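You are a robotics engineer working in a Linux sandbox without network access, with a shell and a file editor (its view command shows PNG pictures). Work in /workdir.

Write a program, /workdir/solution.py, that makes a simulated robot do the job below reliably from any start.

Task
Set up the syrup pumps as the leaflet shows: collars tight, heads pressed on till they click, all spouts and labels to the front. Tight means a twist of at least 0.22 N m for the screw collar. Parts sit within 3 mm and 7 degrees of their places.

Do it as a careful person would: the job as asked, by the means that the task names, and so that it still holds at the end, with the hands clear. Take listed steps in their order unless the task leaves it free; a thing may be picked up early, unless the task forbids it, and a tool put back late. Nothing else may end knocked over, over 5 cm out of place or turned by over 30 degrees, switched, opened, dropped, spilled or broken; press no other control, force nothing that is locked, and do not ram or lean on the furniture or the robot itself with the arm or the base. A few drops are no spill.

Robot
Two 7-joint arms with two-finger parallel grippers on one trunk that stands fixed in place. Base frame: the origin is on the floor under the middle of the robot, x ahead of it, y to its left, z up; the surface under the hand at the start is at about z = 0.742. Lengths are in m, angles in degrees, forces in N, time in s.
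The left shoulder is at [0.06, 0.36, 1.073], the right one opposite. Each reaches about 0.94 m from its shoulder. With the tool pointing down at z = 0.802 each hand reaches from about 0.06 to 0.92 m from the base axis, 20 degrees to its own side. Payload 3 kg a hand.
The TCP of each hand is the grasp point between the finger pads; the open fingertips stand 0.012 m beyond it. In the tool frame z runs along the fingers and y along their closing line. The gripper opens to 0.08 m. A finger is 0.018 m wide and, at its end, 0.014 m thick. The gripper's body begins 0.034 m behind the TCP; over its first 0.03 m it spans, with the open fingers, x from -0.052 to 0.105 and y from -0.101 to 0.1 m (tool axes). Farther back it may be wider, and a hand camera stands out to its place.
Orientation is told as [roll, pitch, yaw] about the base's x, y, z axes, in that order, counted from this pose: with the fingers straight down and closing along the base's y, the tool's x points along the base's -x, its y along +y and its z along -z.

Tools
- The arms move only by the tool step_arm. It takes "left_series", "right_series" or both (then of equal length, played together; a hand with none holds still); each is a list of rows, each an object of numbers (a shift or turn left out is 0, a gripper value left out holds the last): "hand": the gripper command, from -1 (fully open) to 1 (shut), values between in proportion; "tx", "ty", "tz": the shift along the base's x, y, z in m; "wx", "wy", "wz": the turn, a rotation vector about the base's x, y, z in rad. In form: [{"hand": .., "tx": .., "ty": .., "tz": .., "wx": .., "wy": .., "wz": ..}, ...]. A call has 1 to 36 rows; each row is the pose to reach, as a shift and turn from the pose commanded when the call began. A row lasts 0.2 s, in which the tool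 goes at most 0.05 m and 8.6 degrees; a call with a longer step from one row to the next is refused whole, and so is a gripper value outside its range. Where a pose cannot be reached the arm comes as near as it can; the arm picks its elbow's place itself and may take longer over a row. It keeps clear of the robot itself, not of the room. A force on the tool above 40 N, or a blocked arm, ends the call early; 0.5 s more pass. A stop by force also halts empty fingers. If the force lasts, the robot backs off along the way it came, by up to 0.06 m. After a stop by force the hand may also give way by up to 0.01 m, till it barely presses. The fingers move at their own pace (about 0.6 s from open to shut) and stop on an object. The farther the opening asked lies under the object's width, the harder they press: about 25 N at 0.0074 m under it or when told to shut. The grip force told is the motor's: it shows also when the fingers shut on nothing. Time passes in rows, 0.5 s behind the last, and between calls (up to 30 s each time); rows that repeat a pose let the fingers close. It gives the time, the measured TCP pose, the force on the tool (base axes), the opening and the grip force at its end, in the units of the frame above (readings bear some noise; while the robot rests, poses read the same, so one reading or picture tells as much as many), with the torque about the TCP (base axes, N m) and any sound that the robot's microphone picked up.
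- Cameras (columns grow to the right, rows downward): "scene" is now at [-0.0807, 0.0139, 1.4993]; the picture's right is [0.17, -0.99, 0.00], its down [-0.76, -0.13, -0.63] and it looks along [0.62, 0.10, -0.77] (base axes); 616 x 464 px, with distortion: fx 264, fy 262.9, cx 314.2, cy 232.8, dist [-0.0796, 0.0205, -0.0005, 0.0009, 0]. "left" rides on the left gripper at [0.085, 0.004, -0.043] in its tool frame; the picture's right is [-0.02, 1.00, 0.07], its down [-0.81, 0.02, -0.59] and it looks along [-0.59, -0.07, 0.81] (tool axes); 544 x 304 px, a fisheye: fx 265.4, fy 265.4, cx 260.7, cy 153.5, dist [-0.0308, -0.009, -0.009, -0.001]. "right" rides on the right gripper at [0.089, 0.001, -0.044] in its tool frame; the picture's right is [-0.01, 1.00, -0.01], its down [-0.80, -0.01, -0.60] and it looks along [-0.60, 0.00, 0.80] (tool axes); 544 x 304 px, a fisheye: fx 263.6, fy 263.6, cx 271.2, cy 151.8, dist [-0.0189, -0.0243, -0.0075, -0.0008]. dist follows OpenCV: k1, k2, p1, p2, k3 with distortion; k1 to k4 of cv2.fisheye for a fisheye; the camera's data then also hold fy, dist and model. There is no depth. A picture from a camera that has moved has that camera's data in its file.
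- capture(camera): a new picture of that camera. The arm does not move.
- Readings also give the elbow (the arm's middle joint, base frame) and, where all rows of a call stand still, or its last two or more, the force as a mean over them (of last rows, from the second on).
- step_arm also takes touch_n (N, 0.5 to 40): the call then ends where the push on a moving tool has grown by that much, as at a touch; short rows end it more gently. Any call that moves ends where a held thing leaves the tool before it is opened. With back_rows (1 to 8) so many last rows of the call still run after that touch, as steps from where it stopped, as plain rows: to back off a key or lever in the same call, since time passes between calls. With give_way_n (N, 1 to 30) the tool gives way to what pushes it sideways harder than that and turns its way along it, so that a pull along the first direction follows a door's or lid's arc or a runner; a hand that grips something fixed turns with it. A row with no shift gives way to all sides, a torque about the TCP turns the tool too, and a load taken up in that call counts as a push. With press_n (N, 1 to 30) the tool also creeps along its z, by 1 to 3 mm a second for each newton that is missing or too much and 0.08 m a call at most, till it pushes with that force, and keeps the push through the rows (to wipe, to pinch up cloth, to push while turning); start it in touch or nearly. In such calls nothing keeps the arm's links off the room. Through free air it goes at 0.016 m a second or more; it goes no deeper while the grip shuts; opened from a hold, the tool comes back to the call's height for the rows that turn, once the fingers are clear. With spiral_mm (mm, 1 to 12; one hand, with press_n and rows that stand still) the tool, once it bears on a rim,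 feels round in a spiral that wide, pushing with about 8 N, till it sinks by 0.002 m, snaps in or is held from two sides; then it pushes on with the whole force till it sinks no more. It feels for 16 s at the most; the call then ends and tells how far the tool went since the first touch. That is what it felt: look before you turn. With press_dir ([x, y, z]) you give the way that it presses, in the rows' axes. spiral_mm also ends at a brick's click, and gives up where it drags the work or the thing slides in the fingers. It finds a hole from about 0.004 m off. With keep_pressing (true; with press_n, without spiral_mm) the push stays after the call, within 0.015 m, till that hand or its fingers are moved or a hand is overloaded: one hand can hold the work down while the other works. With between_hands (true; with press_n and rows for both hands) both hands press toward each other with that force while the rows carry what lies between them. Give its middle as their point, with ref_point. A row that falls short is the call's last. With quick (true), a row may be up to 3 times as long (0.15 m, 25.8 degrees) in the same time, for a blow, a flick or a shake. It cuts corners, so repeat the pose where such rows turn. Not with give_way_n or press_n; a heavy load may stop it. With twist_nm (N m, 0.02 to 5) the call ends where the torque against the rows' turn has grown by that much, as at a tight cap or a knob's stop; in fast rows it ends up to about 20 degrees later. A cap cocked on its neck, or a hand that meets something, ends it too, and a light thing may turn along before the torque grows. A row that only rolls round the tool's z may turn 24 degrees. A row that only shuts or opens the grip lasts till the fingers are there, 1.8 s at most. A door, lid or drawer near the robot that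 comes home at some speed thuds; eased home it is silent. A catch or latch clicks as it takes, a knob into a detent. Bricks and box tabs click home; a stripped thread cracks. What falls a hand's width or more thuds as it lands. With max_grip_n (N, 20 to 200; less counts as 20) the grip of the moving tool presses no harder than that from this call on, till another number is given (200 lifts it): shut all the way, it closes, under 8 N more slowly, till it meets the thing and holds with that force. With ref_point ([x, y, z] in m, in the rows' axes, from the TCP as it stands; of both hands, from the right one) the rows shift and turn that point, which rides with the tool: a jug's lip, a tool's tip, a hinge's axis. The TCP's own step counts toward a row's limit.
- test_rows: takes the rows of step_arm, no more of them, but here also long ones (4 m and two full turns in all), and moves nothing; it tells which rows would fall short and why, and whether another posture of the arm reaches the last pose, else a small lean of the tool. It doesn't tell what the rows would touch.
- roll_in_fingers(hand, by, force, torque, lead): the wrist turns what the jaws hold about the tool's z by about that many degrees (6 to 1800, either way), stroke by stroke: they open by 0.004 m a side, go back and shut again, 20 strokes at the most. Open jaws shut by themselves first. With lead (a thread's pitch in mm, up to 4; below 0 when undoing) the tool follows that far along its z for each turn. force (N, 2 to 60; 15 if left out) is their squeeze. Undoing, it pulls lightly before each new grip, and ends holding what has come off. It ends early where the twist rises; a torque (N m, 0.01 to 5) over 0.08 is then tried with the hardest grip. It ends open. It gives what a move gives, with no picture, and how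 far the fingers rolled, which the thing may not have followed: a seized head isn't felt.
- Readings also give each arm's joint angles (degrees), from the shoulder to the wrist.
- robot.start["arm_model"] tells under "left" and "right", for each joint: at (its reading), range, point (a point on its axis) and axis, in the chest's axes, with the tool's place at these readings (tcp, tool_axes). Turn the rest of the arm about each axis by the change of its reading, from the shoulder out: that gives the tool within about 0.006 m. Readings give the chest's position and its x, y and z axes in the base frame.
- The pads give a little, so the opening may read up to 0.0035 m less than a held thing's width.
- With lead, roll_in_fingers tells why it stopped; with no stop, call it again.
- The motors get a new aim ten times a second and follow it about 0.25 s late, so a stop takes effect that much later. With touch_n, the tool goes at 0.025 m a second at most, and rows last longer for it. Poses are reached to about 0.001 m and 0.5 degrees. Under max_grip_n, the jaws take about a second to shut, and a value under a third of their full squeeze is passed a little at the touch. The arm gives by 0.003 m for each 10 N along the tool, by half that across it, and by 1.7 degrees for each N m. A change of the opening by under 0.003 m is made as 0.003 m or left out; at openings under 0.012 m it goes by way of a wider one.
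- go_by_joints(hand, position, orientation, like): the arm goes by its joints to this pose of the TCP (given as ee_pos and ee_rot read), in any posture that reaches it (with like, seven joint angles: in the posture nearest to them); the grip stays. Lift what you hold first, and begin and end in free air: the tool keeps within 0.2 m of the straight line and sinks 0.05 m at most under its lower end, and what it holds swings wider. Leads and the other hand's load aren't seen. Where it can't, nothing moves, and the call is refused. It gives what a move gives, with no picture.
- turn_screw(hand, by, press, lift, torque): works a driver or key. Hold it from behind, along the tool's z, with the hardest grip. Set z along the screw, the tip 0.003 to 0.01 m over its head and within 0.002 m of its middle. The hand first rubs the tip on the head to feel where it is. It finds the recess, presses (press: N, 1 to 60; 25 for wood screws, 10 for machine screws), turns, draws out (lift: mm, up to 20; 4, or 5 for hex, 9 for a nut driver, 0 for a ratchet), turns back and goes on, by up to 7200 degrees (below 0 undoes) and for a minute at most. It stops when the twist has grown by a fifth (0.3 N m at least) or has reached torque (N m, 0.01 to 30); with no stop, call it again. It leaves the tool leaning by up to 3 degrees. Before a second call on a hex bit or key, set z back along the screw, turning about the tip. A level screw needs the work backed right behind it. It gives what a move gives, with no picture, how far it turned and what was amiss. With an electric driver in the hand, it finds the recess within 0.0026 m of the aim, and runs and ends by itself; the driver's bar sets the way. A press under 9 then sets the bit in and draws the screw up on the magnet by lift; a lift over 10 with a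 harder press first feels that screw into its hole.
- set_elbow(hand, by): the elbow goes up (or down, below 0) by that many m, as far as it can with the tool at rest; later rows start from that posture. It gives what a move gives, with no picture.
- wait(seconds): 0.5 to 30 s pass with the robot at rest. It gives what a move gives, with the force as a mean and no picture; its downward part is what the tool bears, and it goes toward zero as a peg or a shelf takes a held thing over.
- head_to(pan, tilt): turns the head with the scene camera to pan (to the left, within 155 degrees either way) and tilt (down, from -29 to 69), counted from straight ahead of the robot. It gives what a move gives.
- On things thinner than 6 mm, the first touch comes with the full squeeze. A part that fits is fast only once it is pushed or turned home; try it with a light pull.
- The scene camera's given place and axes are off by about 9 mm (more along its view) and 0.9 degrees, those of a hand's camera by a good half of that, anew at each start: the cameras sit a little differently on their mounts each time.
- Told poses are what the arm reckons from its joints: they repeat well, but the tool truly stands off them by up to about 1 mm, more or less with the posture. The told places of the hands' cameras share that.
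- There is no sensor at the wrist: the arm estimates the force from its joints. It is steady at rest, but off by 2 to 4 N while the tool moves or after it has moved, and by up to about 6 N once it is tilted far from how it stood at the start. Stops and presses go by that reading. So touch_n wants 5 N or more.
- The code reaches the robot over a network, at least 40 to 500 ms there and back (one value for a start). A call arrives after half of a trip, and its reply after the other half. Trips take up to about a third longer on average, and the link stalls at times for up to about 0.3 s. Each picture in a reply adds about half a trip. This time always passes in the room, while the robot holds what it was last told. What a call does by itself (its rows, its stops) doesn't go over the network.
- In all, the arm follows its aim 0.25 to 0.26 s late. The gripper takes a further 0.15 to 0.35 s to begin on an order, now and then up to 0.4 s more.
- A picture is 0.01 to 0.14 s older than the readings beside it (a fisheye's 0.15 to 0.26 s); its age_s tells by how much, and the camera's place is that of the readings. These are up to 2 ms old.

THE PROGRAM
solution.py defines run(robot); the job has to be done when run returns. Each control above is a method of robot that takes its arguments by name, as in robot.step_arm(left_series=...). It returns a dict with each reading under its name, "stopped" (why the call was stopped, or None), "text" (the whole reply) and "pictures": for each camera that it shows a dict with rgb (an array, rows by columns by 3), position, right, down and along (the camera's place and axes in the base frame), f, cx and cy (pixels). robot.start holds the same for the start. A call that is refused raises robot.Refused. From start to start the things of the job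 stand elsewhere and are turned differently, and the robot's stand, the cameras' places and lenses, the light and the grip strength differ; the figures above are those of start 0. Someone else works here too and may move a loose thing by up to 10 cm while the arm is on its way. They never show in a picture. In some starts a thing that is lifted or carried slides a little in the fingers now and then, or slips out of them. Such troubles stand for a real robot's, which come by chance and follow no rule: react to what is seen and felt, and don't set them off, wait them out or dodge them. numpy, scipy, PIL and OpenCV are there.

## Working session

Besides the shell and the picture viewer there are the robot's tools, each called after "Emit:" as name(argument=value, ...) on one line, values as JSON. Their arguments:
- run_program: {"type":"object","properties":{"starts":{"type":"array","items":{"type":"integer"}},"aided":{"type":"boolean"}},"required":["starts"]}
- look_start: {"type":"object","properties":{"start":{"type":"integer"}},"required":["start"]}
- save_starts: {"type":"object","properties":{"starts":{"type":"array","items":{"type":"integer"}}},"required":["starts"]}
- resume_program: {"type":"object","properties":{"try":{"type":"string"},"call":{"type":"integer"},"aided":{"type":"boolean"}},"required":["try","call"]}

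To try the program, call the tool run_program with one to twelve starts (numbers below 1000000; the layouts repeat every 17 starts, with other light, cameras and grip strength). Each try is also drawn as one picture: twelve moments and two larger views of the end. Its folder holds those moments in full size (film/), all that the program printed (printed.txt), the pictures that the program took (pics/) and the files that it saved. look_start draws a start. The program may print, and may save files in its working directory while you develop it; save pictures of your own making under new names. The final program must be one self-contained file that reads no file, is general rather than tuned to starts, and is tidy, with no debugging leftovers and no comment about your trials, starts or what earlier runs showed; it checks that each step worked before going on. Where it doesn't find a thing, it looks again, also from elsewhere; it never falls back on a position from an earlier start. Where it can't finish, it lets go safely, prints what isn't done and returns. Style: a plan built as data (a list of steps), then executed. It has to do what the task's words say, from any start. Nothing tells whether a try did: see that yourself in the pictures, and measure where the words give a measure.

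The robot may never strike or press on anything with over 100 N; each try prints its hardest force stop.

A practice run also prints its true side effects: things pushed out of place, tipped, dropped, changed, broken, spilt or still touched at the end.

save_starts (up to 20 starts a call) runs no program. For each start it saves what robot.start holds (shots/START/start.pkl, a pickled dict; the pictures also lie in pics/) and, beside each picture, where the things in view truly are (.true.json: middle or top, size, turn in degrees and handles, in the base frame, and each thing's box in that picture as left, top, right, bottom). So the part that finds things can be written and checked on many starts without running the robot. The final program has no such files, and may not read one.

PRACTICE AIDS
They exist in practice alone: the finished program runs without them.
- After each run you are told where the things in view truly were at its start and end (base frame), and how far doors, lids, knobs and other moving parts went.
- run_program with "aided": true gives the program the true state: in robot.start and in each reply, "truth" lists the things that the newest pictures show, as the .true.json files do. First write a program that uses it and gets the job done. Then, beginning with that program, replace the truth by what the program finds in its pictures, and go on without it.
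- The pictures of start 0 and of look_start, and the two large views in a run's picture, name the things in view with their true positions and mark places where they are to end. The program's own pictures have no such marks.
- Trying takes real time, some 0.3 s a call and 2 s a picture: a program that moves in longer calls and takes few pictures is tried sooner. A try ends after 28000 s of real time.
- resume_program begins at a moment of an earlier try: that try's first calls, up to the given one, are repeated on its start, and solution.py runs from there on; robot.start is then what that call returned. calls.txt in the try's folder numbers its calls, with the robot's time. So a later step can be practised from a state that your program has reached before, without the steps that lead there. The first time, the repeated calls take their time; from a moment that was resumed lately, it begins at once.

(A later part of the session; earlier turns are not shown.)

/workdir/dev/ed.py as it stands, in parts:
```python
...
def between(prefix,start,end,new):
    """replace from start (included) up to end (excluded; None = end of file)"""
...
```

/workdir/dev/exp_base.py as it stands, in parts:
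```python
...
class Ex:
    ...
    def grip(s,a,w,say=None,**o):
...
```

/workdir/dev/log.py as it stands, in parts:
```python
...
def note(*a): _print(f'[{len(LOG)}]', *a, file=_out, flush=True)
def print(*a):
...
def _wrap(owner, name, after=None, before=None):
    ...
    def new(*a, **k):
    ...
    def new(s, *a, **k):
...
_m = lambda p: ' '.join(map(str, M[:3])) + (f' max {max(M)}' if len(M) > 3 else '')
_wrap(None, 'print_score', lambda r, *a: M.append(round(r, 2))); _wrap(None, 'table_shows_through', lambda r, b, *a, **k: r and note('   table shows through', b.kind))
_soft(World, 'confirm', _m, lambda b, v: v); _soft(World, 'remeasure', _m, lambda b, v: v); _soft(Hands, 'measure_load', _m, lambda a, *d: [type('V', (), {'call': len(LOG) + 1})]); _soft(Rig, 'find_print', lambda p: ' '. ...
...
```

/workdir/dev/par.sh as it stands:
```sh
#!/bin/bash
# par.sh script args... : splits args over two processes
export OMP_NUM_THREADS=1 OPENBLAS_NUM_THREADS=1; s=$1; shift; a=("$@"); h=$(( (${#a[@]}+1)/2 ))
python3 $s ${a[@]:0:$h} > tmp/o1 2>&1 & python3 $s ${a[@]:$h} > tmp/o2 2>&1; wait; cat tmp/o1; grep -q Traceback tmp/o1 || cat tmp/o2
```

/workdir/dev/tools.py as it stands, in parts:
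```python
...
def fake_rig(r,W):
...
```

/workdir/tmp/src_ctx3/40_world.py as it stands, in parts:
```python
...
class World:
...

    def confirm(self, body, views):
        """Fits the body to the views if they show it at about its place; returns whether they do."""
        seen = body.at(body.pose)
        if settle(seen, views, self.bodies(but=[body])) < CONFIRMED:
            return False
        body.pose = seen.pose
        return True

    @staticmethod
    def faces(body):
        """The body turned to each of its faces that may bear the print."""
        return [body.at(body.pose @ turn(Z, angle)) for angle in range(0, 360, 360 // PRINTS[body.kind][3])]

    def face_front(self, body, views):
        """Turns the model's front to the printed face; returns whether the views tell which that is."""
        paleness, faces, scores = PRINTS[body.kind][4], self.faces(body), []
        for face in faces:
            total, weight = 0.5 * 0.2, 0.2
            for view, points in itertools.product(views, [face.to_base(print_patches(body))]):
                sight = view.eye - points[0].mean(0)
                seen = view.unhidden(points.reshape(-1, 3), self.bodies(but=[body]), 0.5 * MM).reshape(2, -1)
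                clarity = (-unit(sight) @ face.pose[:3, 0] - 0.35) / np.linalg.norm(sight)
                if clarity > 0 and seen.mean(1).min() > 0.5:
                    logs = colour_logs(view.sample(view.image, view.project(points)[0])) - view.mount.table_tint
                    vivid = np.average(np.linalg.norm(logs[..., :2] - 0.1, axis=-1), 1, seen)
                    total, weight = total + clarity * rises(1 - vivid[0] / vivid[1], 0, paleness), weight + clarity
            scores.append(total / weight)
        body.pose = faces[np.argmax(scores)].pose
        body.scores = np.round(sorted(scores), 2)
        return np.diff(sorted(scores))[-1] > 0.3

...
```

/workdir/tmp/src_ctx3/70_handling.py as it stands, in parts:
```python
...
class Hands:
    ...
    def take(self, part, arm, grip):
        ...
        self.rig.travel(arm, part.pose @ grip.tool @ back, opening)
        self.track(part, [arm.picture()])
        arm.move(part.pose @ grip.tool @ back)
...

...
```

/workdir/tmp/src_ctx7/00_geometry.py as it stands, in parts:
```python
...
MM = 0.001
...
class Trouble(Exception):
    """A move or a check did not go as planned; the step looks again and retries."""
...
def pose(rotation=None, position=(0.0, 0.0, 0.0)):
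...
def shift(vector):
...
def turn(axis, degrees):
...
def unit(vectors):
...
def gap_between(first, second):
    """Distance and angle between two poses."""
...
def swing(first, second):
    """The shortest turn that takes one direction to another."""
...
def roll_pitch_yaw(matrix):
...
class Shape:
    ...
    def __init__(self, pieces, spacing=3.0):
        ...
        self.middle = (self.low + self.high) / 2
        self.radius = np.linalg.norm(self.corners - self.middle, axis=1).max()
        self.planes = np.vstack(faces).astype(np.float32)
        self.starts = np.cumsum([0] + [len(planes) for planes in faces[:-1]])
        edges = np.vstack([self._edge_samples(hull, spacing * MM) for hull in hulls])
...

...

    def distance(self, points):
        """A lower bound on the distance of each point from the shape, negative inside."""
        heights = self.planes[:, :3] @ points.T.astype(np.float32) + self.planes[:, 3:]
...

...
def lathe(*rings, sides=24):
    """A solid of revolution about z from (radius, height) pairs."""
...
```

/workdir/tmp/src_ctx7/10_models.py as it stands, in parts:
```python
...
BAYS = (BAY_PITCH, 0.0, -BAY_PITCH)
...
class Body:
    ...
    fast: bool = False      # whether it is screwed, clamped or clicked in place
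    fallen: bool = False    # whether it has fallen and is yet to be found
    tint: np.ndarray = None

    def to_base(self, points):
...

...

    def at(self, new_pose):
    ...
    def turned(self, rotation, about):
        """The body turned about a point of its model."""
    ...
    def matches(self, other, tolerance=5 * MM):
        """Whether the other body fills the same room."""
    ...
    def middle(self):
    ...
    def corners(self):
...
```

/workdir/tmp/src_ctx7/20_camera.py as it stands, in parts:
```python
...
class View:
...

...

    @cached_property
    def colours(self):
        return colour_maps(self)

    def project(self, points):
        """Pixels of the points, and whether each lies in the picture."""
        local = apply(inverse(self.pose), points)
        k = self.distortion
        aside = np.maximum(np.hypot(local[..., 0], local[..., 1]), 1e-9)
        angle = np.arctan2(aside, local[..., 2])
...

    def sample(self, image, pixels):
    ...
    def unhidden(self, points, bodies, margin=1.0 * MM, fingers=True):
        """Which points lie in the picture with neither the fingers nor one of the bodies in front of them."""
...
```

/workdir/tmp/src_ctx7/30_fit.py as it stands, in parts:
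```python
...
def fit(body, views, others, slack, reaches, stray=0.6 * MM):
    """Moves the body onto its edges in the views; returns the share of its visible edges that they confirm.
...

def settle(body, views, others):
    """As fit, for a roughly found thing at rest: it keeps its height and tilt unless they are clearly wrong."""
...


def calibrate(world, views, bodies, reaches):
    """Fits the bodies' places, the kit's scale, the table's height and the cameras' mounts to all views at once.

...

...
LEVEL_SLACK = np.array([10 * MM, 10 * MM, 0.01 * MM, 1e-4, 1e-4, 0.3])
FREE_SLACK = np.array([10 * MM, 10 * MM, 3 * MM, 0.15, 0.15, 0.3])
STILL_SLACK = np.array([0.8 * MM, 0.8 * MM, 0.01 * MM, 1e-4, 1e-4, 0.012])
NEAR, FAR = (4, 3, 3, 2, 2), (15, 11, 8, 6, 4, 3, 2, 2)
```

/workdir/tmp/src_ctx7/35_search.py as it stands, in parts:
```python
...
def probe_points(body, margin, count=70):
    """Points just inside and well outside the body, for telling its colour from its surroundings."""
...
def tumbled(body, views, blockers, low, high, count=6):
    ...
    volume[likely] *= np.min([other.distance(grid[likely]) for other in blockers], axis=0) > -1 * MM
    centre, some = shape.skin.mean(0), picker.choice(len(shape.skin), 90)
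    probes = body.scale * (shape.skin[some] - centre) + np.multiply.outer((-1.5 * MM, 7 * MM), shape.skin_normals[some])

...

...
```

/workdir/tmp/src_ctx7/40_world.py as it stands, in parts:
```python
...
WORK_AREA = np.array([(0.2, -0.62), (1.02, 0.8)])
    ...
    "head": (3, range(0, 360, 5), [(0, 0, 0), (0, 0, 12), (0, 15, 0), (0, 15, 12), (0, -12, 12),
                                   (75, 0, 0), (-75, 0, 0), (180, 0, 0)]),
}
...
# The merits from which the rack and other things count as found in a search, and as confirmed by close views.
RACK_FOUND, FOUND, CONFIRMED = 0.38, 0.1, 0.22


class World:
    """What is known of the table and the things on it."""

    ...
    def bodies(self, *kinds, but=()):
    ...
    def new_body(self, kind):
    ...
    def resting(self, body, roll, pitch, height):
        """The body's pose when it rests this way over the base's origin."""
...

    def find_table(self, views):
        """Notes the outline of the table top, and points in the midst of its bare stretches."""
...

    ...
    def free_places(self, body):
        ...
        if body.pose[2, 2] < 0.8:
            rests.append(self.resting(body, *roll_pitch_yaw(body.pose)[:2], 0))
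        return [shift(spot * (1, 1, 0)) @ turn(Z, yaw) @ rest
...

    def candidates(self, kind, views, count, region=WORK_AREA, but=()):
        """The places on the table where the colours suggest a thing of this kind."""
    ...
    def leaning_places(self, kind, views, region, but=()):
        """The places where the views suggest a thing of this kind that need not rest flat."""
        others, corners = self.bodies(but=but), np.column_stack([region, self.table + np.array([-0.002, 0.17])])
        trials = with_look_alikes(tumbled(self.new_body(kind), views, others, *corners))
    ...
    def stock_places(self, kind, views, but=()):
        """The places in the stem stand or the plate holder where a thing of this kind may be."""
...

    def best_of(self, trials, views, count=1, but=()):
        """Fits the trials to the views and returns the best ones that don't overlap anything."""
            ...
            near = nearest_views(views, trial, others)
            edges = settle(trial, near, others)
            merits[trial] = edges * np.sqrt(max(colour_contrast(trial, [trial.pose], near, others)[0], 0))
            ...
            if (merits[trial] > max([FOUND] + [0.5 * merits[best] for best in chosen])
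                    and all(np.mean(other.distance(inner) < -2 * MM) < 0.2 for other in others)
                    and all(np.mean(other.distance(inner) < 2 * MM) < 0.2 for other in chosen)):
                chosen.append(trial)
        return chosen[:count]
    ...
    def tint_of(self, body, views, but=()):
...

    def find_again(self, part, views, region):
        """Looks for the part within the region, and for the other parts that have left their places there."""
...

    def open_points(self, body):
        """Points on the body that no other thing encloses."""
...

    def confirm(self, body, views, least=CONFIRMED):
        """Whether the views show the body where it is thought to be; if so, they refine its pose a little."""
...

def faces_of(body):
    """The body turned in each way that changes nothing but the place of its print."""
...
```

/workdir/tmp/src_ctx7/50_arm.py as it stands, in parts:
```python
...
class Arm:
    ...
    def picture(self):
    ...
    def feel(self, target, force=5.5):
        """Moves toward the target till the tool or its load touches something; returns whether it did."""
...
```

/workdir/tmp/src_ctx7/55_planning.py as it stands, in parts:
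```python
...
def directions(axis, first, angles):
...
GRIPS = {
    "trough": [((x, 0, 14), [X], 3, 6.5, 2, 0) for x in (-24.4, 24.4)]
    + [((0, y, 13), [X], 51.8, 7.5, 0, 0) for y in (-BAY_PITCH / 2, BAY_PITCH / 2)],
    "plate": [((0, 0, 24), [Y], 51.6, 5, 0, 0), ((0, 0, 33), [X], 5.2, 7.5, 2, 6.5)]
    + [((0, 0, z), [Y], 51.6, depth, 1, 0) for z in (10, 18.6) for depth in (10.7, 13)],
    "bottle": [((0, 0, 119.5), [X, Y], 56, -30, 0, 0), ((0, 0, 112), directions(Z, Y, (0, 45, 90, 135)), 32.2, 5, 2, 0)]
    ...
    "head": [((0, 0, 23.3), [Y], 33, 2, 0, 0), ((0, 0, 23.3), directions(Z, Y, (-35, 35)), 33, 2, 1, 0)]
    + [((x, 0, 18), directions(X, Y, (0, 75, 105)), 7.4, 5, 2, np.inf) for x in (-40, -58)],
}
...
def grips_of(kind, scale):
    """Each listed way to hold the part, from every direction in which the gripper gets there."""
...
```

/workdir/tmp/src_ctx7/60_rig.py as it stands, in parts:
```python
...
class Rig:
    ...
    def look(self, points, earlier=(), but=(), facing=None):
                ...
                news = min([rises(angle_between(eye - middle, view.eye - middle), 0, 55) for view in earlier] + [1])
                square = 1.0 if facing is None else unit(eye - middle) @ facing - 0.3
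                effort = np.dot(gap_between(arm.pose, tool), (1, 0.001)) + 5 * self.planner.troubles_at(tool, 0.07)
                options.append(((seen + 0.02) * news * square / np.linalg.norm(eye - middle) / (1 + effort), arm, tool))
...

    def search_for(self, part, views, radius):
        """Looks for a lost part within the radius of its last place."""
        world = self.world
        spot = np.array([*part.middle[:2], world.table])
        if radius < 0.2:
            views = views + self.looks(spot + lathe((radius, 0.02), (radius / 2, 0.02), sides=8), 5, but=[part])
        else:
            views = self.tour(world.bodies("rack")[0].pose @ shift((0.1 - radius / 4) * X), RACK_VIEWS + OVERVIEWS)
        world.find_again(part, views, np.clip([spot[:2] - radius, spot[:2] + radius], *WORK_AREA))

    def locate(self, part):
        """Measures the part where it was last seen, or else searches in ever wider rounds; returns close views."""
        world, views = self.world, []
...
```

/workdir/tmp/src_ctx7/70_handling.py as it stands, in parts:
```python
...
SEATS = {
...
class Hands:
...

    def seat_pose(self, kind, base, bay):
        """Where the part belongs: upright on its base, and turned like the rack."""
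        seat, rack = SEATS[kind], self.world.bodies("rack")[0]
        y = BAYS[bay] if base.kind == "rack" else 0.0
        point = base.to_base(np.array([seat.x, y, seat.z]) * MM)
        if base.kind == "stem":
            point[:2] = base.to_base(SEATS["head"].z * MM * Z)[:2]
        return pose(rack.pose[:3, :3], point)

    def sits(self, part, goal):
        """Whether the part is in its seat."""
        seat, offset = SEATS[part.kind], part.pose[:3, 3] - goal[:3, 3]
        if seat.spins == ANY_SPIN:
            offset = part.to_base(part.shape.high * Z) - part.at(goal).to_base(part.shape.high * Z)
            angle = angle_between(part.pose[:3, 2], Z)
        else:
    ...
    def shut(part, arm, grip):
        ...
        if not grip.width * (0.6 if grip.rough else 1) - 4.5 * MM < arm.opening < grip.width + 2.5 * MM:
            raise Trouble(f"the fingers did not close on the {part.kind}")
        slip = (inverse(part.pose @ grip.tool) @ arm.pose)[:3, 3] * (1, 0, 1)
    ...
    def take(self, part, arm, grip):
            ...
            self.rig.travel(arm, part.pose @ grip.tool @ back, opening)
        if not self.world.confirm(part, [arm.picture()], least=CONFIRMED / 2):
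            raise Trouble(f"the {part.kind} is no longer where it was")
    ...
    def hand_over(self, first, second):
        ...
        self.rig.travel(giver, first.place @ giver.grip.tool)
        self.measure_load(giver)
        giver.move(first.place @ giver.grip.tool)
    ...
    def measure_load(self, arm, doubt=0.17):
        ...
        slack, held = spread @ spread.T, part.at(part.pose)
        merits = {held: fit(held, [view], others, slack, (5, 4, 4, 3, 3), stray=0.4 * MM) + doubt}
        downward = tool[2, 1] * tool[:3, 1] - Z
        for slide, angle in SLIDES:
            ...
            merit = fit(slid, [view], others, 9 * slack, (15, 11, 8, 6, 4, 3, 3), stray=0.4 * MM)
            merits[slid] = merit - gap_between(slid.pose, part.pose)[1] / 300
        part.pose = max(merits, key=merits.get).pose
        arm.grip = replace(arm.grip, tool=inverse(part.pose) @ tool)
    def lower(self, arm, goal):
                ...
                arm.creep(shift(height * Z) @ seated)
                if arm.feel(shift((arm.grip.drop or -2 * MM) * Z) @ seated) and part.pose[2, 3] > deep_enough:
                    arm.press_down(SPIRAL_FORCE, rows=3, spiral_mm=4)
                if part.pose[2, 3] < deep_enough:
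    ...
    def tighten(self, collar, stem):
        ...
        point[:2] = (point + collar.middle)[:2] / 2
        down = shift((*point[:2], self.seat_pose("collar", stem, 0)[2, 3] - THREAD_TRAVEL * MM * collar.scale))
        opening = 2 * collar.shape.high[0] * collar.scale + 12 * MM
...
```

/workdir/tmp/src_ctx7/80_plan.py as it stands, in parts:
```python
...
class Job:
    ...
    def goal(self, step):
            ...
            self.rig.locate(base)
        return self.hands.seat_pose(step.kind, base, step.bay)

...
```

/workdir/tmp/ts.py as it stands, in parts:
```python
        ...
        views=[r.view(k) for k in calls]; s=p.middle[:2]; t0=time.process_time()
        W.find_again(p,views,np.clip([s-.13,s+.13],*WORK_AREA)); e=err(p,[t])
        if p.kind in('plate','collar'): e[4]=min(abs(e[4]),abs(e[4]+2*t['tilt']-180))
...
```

```bash
cd /workdir && sed -i 's/\.fallen\b/.lost/g' src/*.py dev/drop.py && dev/e <<'E'
sub('10','''    fallen: bool = False    # whether it has fallen and is yet to be found''','''    lost: bool = False      # whether it has to be searched for''')
sub('00','''        self.radius = np.linalg.norm(self.corners - self.middle, axis=1).max()
''','''        self.radius = np.linalg.norm(self.corners - self.middle, axis=1).max()
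        self.centre = np.average([piece.mean(0) for piece in pieces], 0, [hull.volume for hull in hulls])
''')
sub('00','''    def distance(self, points):
''','''    @cached_property
    def resting_faces(self):
        """The planes on which the shape can lie, as rows of normal and offset from its centre."""
        faces = ConvexHull(self.corners - self.centre).equations
        under_centre = -faces[:, :3] * faces[:, 3:]
        return faces[(under_centre @ faces[:, :3].T + faces[:, 3]).max(1) < 0.02 * MM]

    def distance(self, points):
''')
sub('35','''    centre, some = shape.skin.mean(0), picker''','''    centre, some = shape.centre, picker''')
between('30','def settle(body','def calibrate','')
sub('40','''                                   (75, 0, 0), (-75, 0, 0), (180, 0, 0)]),''','''                                   (75, -7, 0), (-75, -7, 0), (180, 0, 0)]),''')
sub('40','''    def find_table(self, views):''','''    def toppled(self, body):
        """The body once it has tipped onto the likeliest face on which it can lie on the table."""
        faces, down = body.shape.resting_faces, -body.pose[2, :3]
        tipped = body.turned(swing(faces[np.argmax(faces @ (*down, 10)), :3], down), body.shape.middle)
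        return body.at(shift((self.table - tipped.corners[:, 2].min()) * Z) @ tipped.pose)

    def settle(self, body, views, others):
        """As fit, for a roughly found thing at rest. It stands level or lies flat unless it clearly does not."""
        wide = (20, 20, 14, 14) * (body.kind in ("rack", "stand", "board", "holder"))
        level = fit(body, views, others, LEVEL_SLACK, wide + FAR[1:])
        tipped = body.at(body.pose)
        free = fit(tipped, views, others, FREE_SLACK, FAR[2:])
        before, after = body.corners[:, 2], tipped.corners[:, 2]
        changed = np.abs(after - before).max() > (6 * MM if after.min() < before.min() - 2.5 * MM else 4 * MM)
        on_a_face = (body.shape.resting_faces[:, :3] @ body.pose[2, :3]).min() < -0.9997
        if on_a_face and not (free > level + 0.08 and (changed or level < 0.25)):
            return level
        flat, merits = self.toppled(tipped), {tipped: free}
        if flat.matches(tipped, 8 * MM):
            merits[flat] = fit(flat, views, others, LEVEL_SLACK, FAR[3:])
        skin = flat.to_base(flat.shape.skin)
        lies_flat = merits.get(flat, -1) > 0.65 * free and all(other.distance(skin).min() > -2 * MM for other in others)
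        best = flat if lies_flat else tipped
        body.pose = best.pose
        return merits[best]

    def find_table(self, views):''')
sub('40','''            rests.append(self.resting(body, *roll_pitch_yaw(body.pose)[:2], 0))''','''            rests.append(shift(body.middle * (-1, -1, 0)) @ self.toppled(body).pose)''')
sub('40','np.array([-0.002, 0.17])','np.array([-0.002, 0.2])')
sub('40','''    def best_of(self''','''    def seat_pose(self, kind, base, bay):
        """Where a part belongs: upright on its base, and turned like the rack."""
        seat, rack = SEATS[kind], self.bodies("rack")[0]
        y = BAYS[bay] if base.kind == "rack" else 0.0
        point = base.to_base(np.array([seat.x, y, seat.z]) * MM)
        if base.kind == "stem":
            point[:2] = base.to_base(SEATS["head"].z * MM * Z)[:2]
        return pose(rack.pose[:3, :3], point)

    def seat_places(self, kind, but=()):
        """The seats into which a part of this kind may have fallen."""
        return [self.new_body(kind).at(self.seat_pose(kind, base, bay))
                for base in self.bodies(SEATS[kind].base, but=but) for bay in range(3 if base.kind == "rack" else 1)]

    def best_of(self''')
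sub('40','''            edges = settle(trial''','''            edges = self.settle(trial''')
sub('40','''                    and all(np.mean(other.distance(inner) < -2 * MM) < 0.2 for other in others)
''','''                    and all(np.mean(other.distance(inner) < -2 * MM) < 0.2 for other in others
                            if (trial.kind, other.kind) != ("stem", "bottle") or trial.pose[2, 2] < 0.9)
''')
between('40','    def find_again','    def open_points','''    def find_again(self, part, views, radius):
        """Looks for the part round its last place, and for other parts that are gone there; returns if it is found."""
        region = np.clip([part.middle[:2] - radius, part.middle[:2] + radius], *WORK_AREA)

        def within(body):
            return np.all(body.middle[:2] == np.clip(body.middle[:2], *region))

        gone = [body for body in filter(within, self.bodies(*GRIPS, but=[part]))
                if not body.fast and seems_gone(body, views, self.bodies(but=[body]), bare=0.15)]
        queue, found = [part, *gone], {}
        while queue:
            body, kind = queue[0], queue[0].kind
            trials = list(filter(within, [body.at(body.pose), *self.seat_places(kind, queue)]))
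            trials += self.stock_places(kind, views, queue) + self.candidates(kind, views, 12, region, queue)
            count = sum(other.kind == kind for other in queue)
            best = self.best_of(trials, views, count, queue)
            trials = [new for new in self.leaning_places(kind, views, region, queue) if not any(map(new.matches, best))]
            found[body] = self.best_of(best + trials, views, count, queue)
            if body.tint is not None:
                found[body].sort(key=lambda trial: np.linalg.norm(self.tint_of(trial, views, queue) - body.tint))
            if found[body]:
                body.pose, body.lost = found[body][0].pose, False
            queue.pop(0).steady = False
        return bool(found[part])

''')
between('40','    def confirm','def faces_of','''    def confirm(self, body, views):
        """Whether the views show the body where it is thought to be; if so, they refine its pose a little."""
        others, still, moved = self.bodies(but=[body]), body.at(body.pose), body.at(body.pose)
        least, bare = (CONFIRMED, 0.015) if len(views) > 1 else (CONFIRMED / 2, 0.12)
        merit = fit(still, views, others, STILL_SLACK, NEAR)
        if merit < least or seems_gone(still, views, others, bare):
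            return False
        if self.settle(moved, views, others) > merit + 0.15 and not still.matches(moved, 7 * MM):
            return False
        body.pose = still.pose
        return True

    def remeasure(self, body, views):
        """Fits a body that may have moved by a little; returns whether the views show it."""
        others, seen = self.bodies(but=[body]), body.at(body.pose)
        body.steady = self.settle(seen, views, others) > CONFIRMED and not seems_gone(seen, views, others, bare=0.015)
        if body.steady:
            body.pose = seen.pose
        return body.steady


def seems_gone(body, views, others, bare):
    """Whether the views show too little of the body's colour in its place, or more than this share of bare table."""
    points = probe_points(body, 6 * MM, 400)[0]
    own, table = (np.concatenate([view.sample(view.colours[colour], view.project(points)[0])[view.unhidden(points, others)]
                                  for view in views]) for colour in (body.colour, "table"))
    return own.sum() < LEAST_COLOUR[body.colour] * (len(own) - 30) or table.sum() > bare * max(len(table), 200)


''')
sub('40','''RACK_FOUND, FOUND, CONFIRMED = 0.38, 0.1, 0.22
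''','''RACK_FOUND, FOUND, CONFIRMED = 0.38, 0.1, 0.22

# The share of a part that has to show its colour.
LEAST_COLOUR = {"vivid": 0.08, "white": 0.18, "dark": 0.5}
''')
between('70','    def seat_pose','    def sits','')
sub('70','self.seat_pose("collar"','self.world.seat_pose("collar"')
sub('80','self.hands.seat_pose','self.world.seat_pose')
sub('70','[arm.picture()], least=CONFIRMED / 2)','[arm.picture()])')
sub('70','''            raise Trouble(f"the fingers did not close''','''            part.lost = True
            raise Trouble(f"the fingers did not close''')
between('60','    def search_for','    def locate','''    def search_for(self, part, views, radius):
        """Looks for a lost part within the radius of its last place, and then closely where it seems to be."""
        world = self.world
        if radius < 0.2:
            round_it = lathe((radius, 0.02), (radius / 2, 0.02), sides=8) + (*part.middle[:2], world.table)
            views = views + self.looks(round_it, 5, but=[part])
        else:
            views = self.tour(world.bodies("rack")[0].pose @ shift((0.1 - radius / 4) * X), RACK_VIEWS + OVERVIEWS)
        if world.find_again(part, views, radius):
            world.find_again(part, views + self.looks(world.open_points(part), 3, but=[part]), 0.05 + part.shape.radius)

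''')
sub('60','''                square = 1.0 if facing is None else unit(eye - middle) @ facing - 0.3
''','''                spread = np.linalg.svd(np.cross(points - middle, unit(eye - middle)), compute_uv=False)[1] / len(points)
                square = np.sqrt(spread) if facing is None else unit(eye - middle) @ facing - 0.3
''')
sub('70','''        merits = {held: fit(held, [view], others, slack, (5, 4, 4, 3, 3), stray=0.4 * MM) + doubt}
''','''        merits = {held: fit(held, [view], others, slack, (5, 4, 4, 3, 3), stray=0.4 * MM)}
''')
sub('70','''            merits[slid] = merit - gap_between(slid.pose, part.pose)[1] / 300
''','''            distance, swung = gap_between(slid.pose @ arm.grip.tool, tool)
            merits[slid] = merit - doubt - swung / 300 - 50 * distance * merits[held]
''')
sub('70','''                if arm.feel(shift((arm.grip.drop or -2 * MM) * Z) @ seated) and part.pose[2, 3] > deep_enough:
''','''                touched = arm.feel(shift((arm.grip.drop or -2 * MM) * Z) @ seated)
                if touched and (arm.grip.drop or part.pose[2, 3] > deep_enough):
''')
sub('dev/log.py',"_wrap(None, 'table_shows_through', lambda r, b, *a, **k: r and note('   table shows through', b.kind))","_wrap(None, 'seems_gone', lambda r, b, *a, **k: r and note('   seems gone', b.kind))")
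sub('tmp/ts.py','np.clip([s-.13,s+.13],*WORK_AREA)','.13')
E
ls runs | tr '\n' ' ' | cut -c1-2000; time dev/par.sh tmp/ts.py 025_start11 025_start12 025_start13 025_start33 025_start18 025_start19 | sort | awk '/^ok/{n++} !/^ok/{print} END{print n, "ok"}'
```

```text
002_start1 003_start0 004_start0 005_start0 006_start17 006_start18 006_start19 006_start20 006_start21 006_start22 007_start23 007_start24 007_start25 007_start26 007_start27 007_start28 007_start29 007_start30 007_start31 007_start34 007_start35 007_start36 008_start0 009_start0 010_start0 011_start0 012_start0 013_start0 014_start3 014_start5 015_start3 015_start5 015_start8 016_start3 017_start3 018_start3 019_start0 019_start3 019_start5 019_start8 020_start0 020_start1 020_start2 020_start4 020_start6 020_start7 020_start8 020_start9 021_start10 021_start11 021_start12 021_start13 021_start14 021_start15 021_start16 022_start16 023_start16 024_start16 025_start11 025_start12 025_start13 025_start18 025_start19 025_start33 
BAD 025_start11 120 plate tilt 180 foot 9 [  0.  -0.  -4. 179.   0.] 6s
BAD 025_start18 1728 head tilt 58 foot -15 [ -0.   0.  -1. -11.  17.] 7s
BAD 025_start33 251 plate tilt 0 foot 5 [  1.  -1.  -5. 180.   0.] 6s
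BAD 025_start33 418 bottle tilt 16 foot 146 [  4.  -0. -73.  -7. -16.] 8s
71 ok
real	4m22.796s
user	8m12.920s
sys	0m13.738s
```

```bash
cd /workdir && dev/L 025_start33 410 445 150 | head -20; dev/L 025_start11 118 145 150 | head; cat tmp/show.py
```

```text
[412] confirm True 0.4 0.45 0.55 moved 0.2 0.1 err 0.6 0.3 -0.4 yaw 1 tilt 0/0
[415] INJECT bottle 79 0
[416] ## seat berry bottle (bay 2): bottle was let fall
[418] recovered
[435] search_for moved 0.0 0.0 err -89.1 -35.3 -47.1 yaw 33 tilt 0/16
[435] -> [0.464 0.57 0.88 ]
[436] step_arm left [0.5542 0.6201 0.9555] F [-0.1, -1.2, 0.2] heard: thud
[118] step_arm right [ 0.6004 -0.0027 0.9253] F [1.0, 0.2, 0.2] heard: thud
[118] ## seat maple plate (bay 1): plate was let fall
[120] recovered
[135] search_for moved 174.9 0.7 err 0.1 -0.4 -4.3 yaw 179 tilt 0/180
[135] -> [0.6 0.101 0.764]
[144] remeasure True 0.43 0.43 moved 0.7 0.8 err -0.6 -0.5 -4.3 yaw -180 tilt 0/180
import sys; sys.path.insert(0,'/workdir/tmp')
from ts import *
ims=[]
for a in sys.argv[1:]:
    name,cc=a.split(':')
    for r,c,W,p,calls,t in cases(name):
        if c!=int(cc): continue
        views=[r.view(k) for k in calls]; s=p.middle[:2]
        W.find_again(p,views,np.clip([s-.13,s+.13],*WORK_AREA))
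        vs=sorted(views,key=lambda v:(not v.project(np.array(t['centre']))[1],np.linalg.norm(v.eye-t['centre'])))[:4]
        for v in vs:
            q=np.clip(v.project(np.array(t['centre']))[0],[120,100],v.size-[120,100]).round()
            ims.append(cv2.getRectSubPix(overlay(v,[p],1.25,W.known,flip=False),(300,250),tuple(map(float,q*1.25)))[::-1,::-1])
grid(ims,4,'tmp/a.png')
```

```bash
cd /workdir && dev/e <<'E'
sub('40','''        skin = flat.to_base(flat.shape.skin)
        lies_flat = merits.get(flat, -1) > 0.65 * free and all(other.distance(skin).min() > -2 * MM for other in others)
        best = flat if lies_flat else tipped
''','''        overlap = -min(other.distance(flat.to_base(flat.shape.cloud) + 2.5 * MM * Z).min() for other in others)
        best = flat if merits.get(flat, -1) > 0.65 * free and overlap < 1.5 * MM else tipped
''')
sub('55','''[((x, 0, 18), directions(X, Y, (0, 75, 105)), 7.4, 5, 2, np.inf) for x in (-40, -58)],''','''[((x, 0, 20.2 + x / 22), directions(X, Y, (0, 75, 105)), 7.4, depth, cost, np.inf)
       for x in (-42, -51, -60) for depth, cost in ((5, 2), (8.5, 2.5))],''')
sub('tmp/show.py','np.clip([s-.13,s+.13],*WORK_AREA)','.13')
E
dev/p <<'E'
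r=Run('025_start18'); W,p,v=r.at(1421,'remeasure'); rig=fake_rig(r,W)
stem=max(W.bodies('stem'),key=lambda b:b.middle[1]); goal=W.seat_pose('head',stem,0)
p.pose=W.toppled(p).pose; P0=p.pose; m=p.middle
print(len(grips_of('head',p.scale)))
for yaw in range(0,360,45):
    p.pose=shift(m)@turn(Z,yaw)@shift(-m)@P0; t=time.process_time()
    legs,ok=rig.planner.legs(p,[goal])
    print(yaw,ok,[(l.arm.side,(l.grip.tool[:3,3]*1e3).round().tolist(),l.grip.tool[:3,2].round(2).tolist(),l.grip.tool[:3,0].round(1).tolist(),l.grip.cost) for l in legs],'%.0fs'%(time.process_time()-t))
E
```

```text
488
0 True [('right', [-51.0, 8.0, 19.0], [0.26, -0.93, -0.25], [-1.0, -0.3, -0.1], 2.5), ('left', [0.0, -0.0, 24.0], [-0.21, 0.15, -0.97], [0.8, -0.6, -0.3], 1)] 35s
45 True [('right', [-54.0, 7.0, 19.0], [0.5, -0.84, -0.22], [0.9, 0.5, 0.1], 2.5), ('left', [0.0, -0.0, 24.0], [-0.21, 0.15, -0.97], [0.8, -0.6, -0.3], 1)] 35s
90 False [('left', [-51.0, 8.0, 19.0], [0.26, -0.93, -0.25], [-1.0, -0.3, -0.1], 2.5), ('right', [0.0, -0.0, 24.0], [-0.21, 0.15, -0.97], [0.8, -0.6, -0.3], 1)] 43s
135 False [('left', [-51.0, 8.0, 19.0], [0.26, -0.93, -0.25], [-1.0, -0.3, -0.1], 2.5), ('right', [0.0, -0.0, 24.0], [-0.21, 0.15, -0.97], [0.8, -0.6, -0.3], 1)] 45s
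180 False [('left', [-51.0, 8.0, 19.0], [0.26, -0.93, -0.25], [-1.0, -0.3, -0.1], 2.5), ('right', [0.0, -0.0, 24.0], [-0.21, 0.15, -0.97], [0.8, -0.6, -0.3], 1)] 46s
225 False [('left', [-51.0, 8.0, 19.0], [0.26, -0.93, -0.25], [-1.0, -0.3, -0.1], 2.5), ('right', [0.0, -0.0, 24.0], [-0.21, 0.15, -0.97], [0.8, -0.6, -0.3], 1)] 38s
270 False [('left', [-51.0, 8.0, 19.0], [0.26, -0.93, -0.25], [-1.0, -0.3, -0.1], 2.5), ('right', [0.0, -0.0, 24.0], [-0.21, 0.15, -0.97], [0.8, -0.6, -0.3], 1)] 40s
315 False [('left', [-49.0, 5.0, 19.0], [0.0, -0.97, -0.26], [-1.0, -0.0, 0.0], 2), ('right', [1.0, -1.0, 24.0], [-0.41, 0.29, -0.87], [0.7, -0.5, -0.5], 1)] 40s
```

```bash
cd /workdir && for n in 11 18; do awk '/STEP seat the head/{f=1} /STEP check/{f=0} f' runs/025_start$n/log.txt | grep -A1 "legs.* 7, 2" | grep -v "^--" | cut -c1-130 | head -24; done
```

```text
[1379]    legs [('left', 7, 2, 'lean', 7, [0.503, -0.039, 0.752])] False from [ 0.49  -0.071  0.751]
[1383]    table shows through head
[1404]    legs [('left', 7, 2, 'lean', 7, [0.503, -0.039, 0.752])] False from [ 0.489 -0.071  0.751]
[1408]    table shows through head
[1429]    legs [('left', 7, 2, 'lean', 7, [0.503, -0.039, 0.752])] False from [ 0.49  -0.071  0.751]
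[1433]    confirm True 0.4 0.41 0.45 moved 0.2 0.3 err 0.9 -0.5 1.1 yaw -1 tilt 76/75
[1452]    legs [('left', 7, 2, 'lean', 7, [0.503, -0.039, 0.752])] False from [ 0.49  -0.073  0.751]
[1456]    table shows through head
[1477]    legs [('right', 7, 2, 'lean', 7, [0.503, -0.039, 0.752])] False from [ 0.49  -0.073  0.751]
[1483]    confirm True 0.5 0.52 0.54 moved 0.2 0.5 err -0.1 0.0 1.1 yaw -2 tilt 76/75
[1502]    legs [('left', 7, 2, 'lean', 7, [0.503, -0.039, 0.752])] False from [ 0.491 -0.069  0.751]
[1509]    confirm True 0.38 0.4 0.42 moved 0.4 0.0 err 0.5 -0.4 1.1 yaw -2 tilt 76/75
[1528]    legs [('left', 7, 2, 'lean', 7, [0.503, -0.039, 0.752])] False from [ 0.49  -0.073  0.751]
[1532]    table shows through head
[1553]    legs [('left', 7, 2, 'lean', 7, [0.503, -0.039, 0.752])] False from [ 0.489 -0.074  0.751]
[1557]    confirm True 0.4 0.43 0.44 moved 0.3 0.2 err 0.8 -0.5 1.1 yaw -1 tilt 76/75
[1576]    legs [('left', 7, 2, 'lean', 7, [0.503, -0.039, 0.752])] False from [ 0.49  -0.07   0.751]
[1580]    table shows through head
[1601]    legs [('left', 7, 2, 'lean', 7, [0.503, -0.039, 0.752])] False from [ 0.49  -0.07   0.751]
[1605]    table shows through head
[1626]    legs [('left', 7, 2, 'lean', 7, [0.503, -0.039, 0.752])] False from [ 0.49  -0.07   0.751]
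[1630]    table shows through head
[1651]    legs [('left', 7, 2, 'lean', 7, [0.503, -0.039, 0.752])] False from [ 0.49  -0.07   0.751]
[1655]    table shows through head
[1421]    legs [('left', 7, 2, 'lean', 7, [0.687, -0.066, 0.756])] False from [0.478 0.389 0.754]
[1425]    confirm True 0.45 0.41 0.44 moved 0.1 0.1 err -0.6 0.4 0.3 yaw 1 tilt 76/75
[1446]    legs [('right', 7, 2, 'lean', 7, [0.687, -0.066, 0.756])] False from [ 0.719 -0.07   0.755]
[1454]    confirm True 0.35 0.35 0.47 moved 0.3 0.1 err 0.1 -0.4 0.3 yaw 4 tilt 76/75
[1473]    legs [('right', 7, 2, 'lean', 7, [0.687, -0.066, 0.756])] False from [ 0.719 -0.072  0.755]
[1477]    confirm True 0.38 0.39 0.46 moved 0.2 0.3 err -0.3 -0.5 0.3 yaw 4 tilt 76/75
[1496]    legs [('right', 7, 2, 'lean', 7, [0.687, -0.066, 0.756])] False from [ 0.717 -0.075  0.755]
[1500]    confirm True 0.37 0.38 0.45 moved 0.2 0.2 err -0.5 -0.1 0.3 yaw 4 tilt 76/75
[1519]    legs [('right', 7, 2, 'lean', 7, [0.687, -0.066, 0.756])] False from [ 0.718 -0.071  0.755]
[1523]    confirm True 0.49 0.5 0.53 moved 0.2 0.1 err -0.4 -0.5 0.3 yaw 4 tilt 76/75
[1542]    legs [('right', 7, 2, 'lean', 7, [0.687, -0.066, 0.756])] False from [ 0.72  -0.072  0.755]
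[1546]    confirm True 0.36 0.35 0.45 moved 0.0 0.1 err -0.4 -0.7 0.3 yaw 4 tilt 76/75
[1565]    legs [('right', 7, 2, 'lean', 7, [0.687, -0.066, 0.756])] False from [ 0.72  -0.071  0.755]
[1569]    confirm True 0.35 0.35 0.44 moved 0.1 0.2 err -0.6 -0.0 0.3 yaw 4 tilt 76/75
[1588]    legs [('right', 7, 2, 'lean', 7, [0.687, -0.066, 0.756])] False from [ 0.72  -0.07   0.755]
[1592]    confirm True 0.46 0.46 0.51 moved 0.2 0.1 err -0.3 -0.9 0.3 yaw 4 tilt 76/75
[1657]    legs [('left', 7, 2, 'lean', 90, [0.5, 0.013, 1.074]), ('right', 32, 0, 'lean', 30, [0.738, 0.185, 0.9])] True from [0.6
[1661]    confirm True 0.52 0.52 0.5 moved 0.1 0.1 err -0.1 0.4 0.4 yaw 0 tilt 180/180
[1822]    legs [('right', 7, 2, 'lean', 7, [0.689, -0.057, 0.756])] False from [ 0.721 -0.071  0.755]
[1830]    confirm True 0.52 0.51 0.53 moved 0.2 0.1 err 0.2 0.1 0.2 yaw -1 tilt 77/75
[1849]    legs [('right', 7, 2, 'lean', 8, [0.689, -0.057, 0.756])] False from [ 0.724 -0.071  0.755]
[1854]    confirm True 0.46 0.42 0.46 moved 0.4 0.1 err -0.3 0.6 0.2 yaw -1 tilt 77/75
[1873]    legs [('right', 7, 2, 'lean', 8, [0.689, -0.057, 0.756])] False from [ 0.725 -0.07   0.755]
[1878]    confirm True 0.43 0.44 0.49 moved 0.3 0.1 err 0.0 0.2 0.2 yaw -1 tilt 77/75
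```

```bash
cd /workdir && for n in 11 18; do awk '/STEP seat the head/{f=1} /STEP check/{f=0} f' runs/025_start$n/log.txt | grep "measure_load" | cut -c1-130 | sed 's/measure_load//' | head -16; done; dev/L 025_start18 1657 1730 150 | head -20
```

```text
[1211]      0.64 0.69 0.6 max 0.69 moved 1.0 0.7 err -0.6 0.2 1.3 yaw 0 tilt 0/0
[1282]      0.53 0.59 0.54 max 0.59 moved 0.6 1.4 err -1.0 -0.1 1.1 yaw -0 tilt 1/0
[1364]      0.61 0.64 0.59 max 0.64 moved 0.4 0.5 err 0.0 -0.2 1.2 yaw 1 tilt 76/76
[1438]      0.46 0.59 0.46 max 0.69 moved 1.9 7.7 err 0.6 0.7 -1.7 yaw -22 tilt 77/75
[1488]      0.76 0.76 0.58 max 0.79 moved 1.1 1.0 err -1.0 -0.9 0.2 yaw 1 tilt 76/76
[1514]      0.4 0.6 0.45 max 0.69 moved 2.0 7.7 err -0.0 1.3 -1.7 yaw -23 tilt 78/76
[1562]      0.58 0.64 0.48 max 0.72 moved 1.2 1.8 err 0.3 -0.2 1.3 yaw -3 tilt 78/76
[2234]      0.31 0.61 0.45 max 0.7 moved 2.1 7.8 err 0.6 1.1 -2.7 yaw -23 tilt 78/75
[1431]      0.22 0.54 0.44 max 0.54 moved 2.2 3.2 err 0.0 0.5 -0.5 yaw 2 tilt 76/76
[1459]      0.33 0.51 0.5 max 0.51 moved 2.0 2.4 err -0.3 0.1 0.3 yaw -0 tilt 76/76
[1482]      0.32 0.49 0.52 max 0.52 moved 3.6 4.1 err 1.5 -0.1 0.5 yaw -10 tilt 75/76
[1505]      0.29 0.49 0.52 max 0.52 moved 2.8 4.0 err 1.1 -0.7 0.8 yaw -9 tilt 75/76
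[1528]      0.65 0.73 0.62 max 0.73 moved 0.3 0.3 err -0.2 0.6 0.5 yaw 3 tilt 76/75
[1551]      0.32 0.47 0.49 max 0.49 moved 0.5 0.5 err -0.2 0.9 0.5 yaw 2 tilt 76/75
[1574]      0.33 0.51 0.47 max 0.51 moved 1.8 2.6 err 0.1 0.4 0.9 yaw 2 tilt 76/75
[1597]      0.12 0.08 0.11 max 0.18 moved 0.1 0.0 err -0.8 1.2 13.2 yaw 75 tilt 76/68
[1602]      0.02 0.07 0.02 max 0.36 moved 18.3 30.9 err 0.7 0.7 9.8 yaw -7 tilt 76/68
[1667]      0.52 0.51 0.56 max 0.61 moved 0.3 0.2 err 0.2 -0.0 -0.0 yaw -0 tilt 90/90
[1679]      0.53 0.63 0.47 max 0.63 moved 0.9 0.6 err -0.6 -0.4 0.7 yaw 0 tilt 0/0
[1806]      0.66 0.77 0.81 max 0.81 moved 0.5 0.7 err -0.9 1.4 0.8 yaw 1 tilt 77/76
[1835]      0.29 0.61 0.55 max 0.67 moved 2.5 6.7 err -0.7 0.3 -2.0 yaw -18 tilt 77/75
[1859]      0.27 0.47 0.3 max 0.58 moved 2.7 8.3 err -1.6 0.3 -2.3 yaw -22 tilt 77/75
[1883]      0.28 0.48 0.31 max 0.59 moved 2.3 8.0 err -1.9 0.6 -2.2 yaw -22 tilt 78/76
[1907]      0.08 0.11 0.15 max 0.28 moved 29.6 4.0 err 2.3 0.7 -16.7 yaw -53 tilt 73/60
[1657] remeasure True 0.78 0.81 moved 0.9 0.0 err -0.1 0.5 0.4 yaw 0 tilt 180/180
[1657] legs [('left', 7, 2, 'lean', 90, [0.5, 0.013, 1.074]), ('right', 32, 0, 'lean', 30, [0.738, 0.185, 0.9])] True from [0.665 0.516 0.77 ]
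[1661] confirm True 0.52 0.52 0.5 moved 0.1 0.1 err -0.1 0.4 0.4 yaw 0 tilt 180/180
[1667] measure_load 0.52 0.51 0.56 max 0.61 moved 0.3 0.2 err 0.2 -0.0 -0.0 yaw -0 tilt 90/90
[1679] measure_load 0.53 0.63 0.47 max 0.63 moved 0.9 0.6 err -0.6 -0.4 0.7 yaw 0 tilt 0/0
[1682] step_arm right [0.7369 0.1854 0.9309] F [-2.5, 3.6, -0.9] stopped in row 10 touch
[1682] lowered [-0.5 -0.1 7.5]
[1683] step_arm right [0.7384 0.1867 0.9235] F [-9.2, -2.1, 29.9] heard: snap
[1700] remeasure True 0.51 0.55 moved 2.3 0.3 err 0.3 0.1 -0.1 yaw -1 tilt 0/0
[1700] STEP press head (bay 2) t 3984 cpu 571
[1700] STEP seat head (bay 3) t 3984 cpu 571
[1707] confirm True 0.71 0.71 0.71 moved 0.3 0.2 err -0.3 0.3 0.6 yaw 0 tilt 0/0
[1707] legs [('left', 32, 1, 'lean', 15, [0.69, -0.07, 0.745])] False from [0.799 0.324 0.758]
[1712] confirm True 0.53 0.53 0.57 moved 0.4 0.0 err -0.3 0.7 0.6 yaw 0 tilt 0/0
[1715] INJECT head 140 0
[1716] ## seat head (bay 3): head was let fall
[1718] recovered
[1728] remeasure True 0.56 0.58 moved 0.3 2.0 err 0.4 0.9 -0.4 yaw 0 tilt 0/0
```

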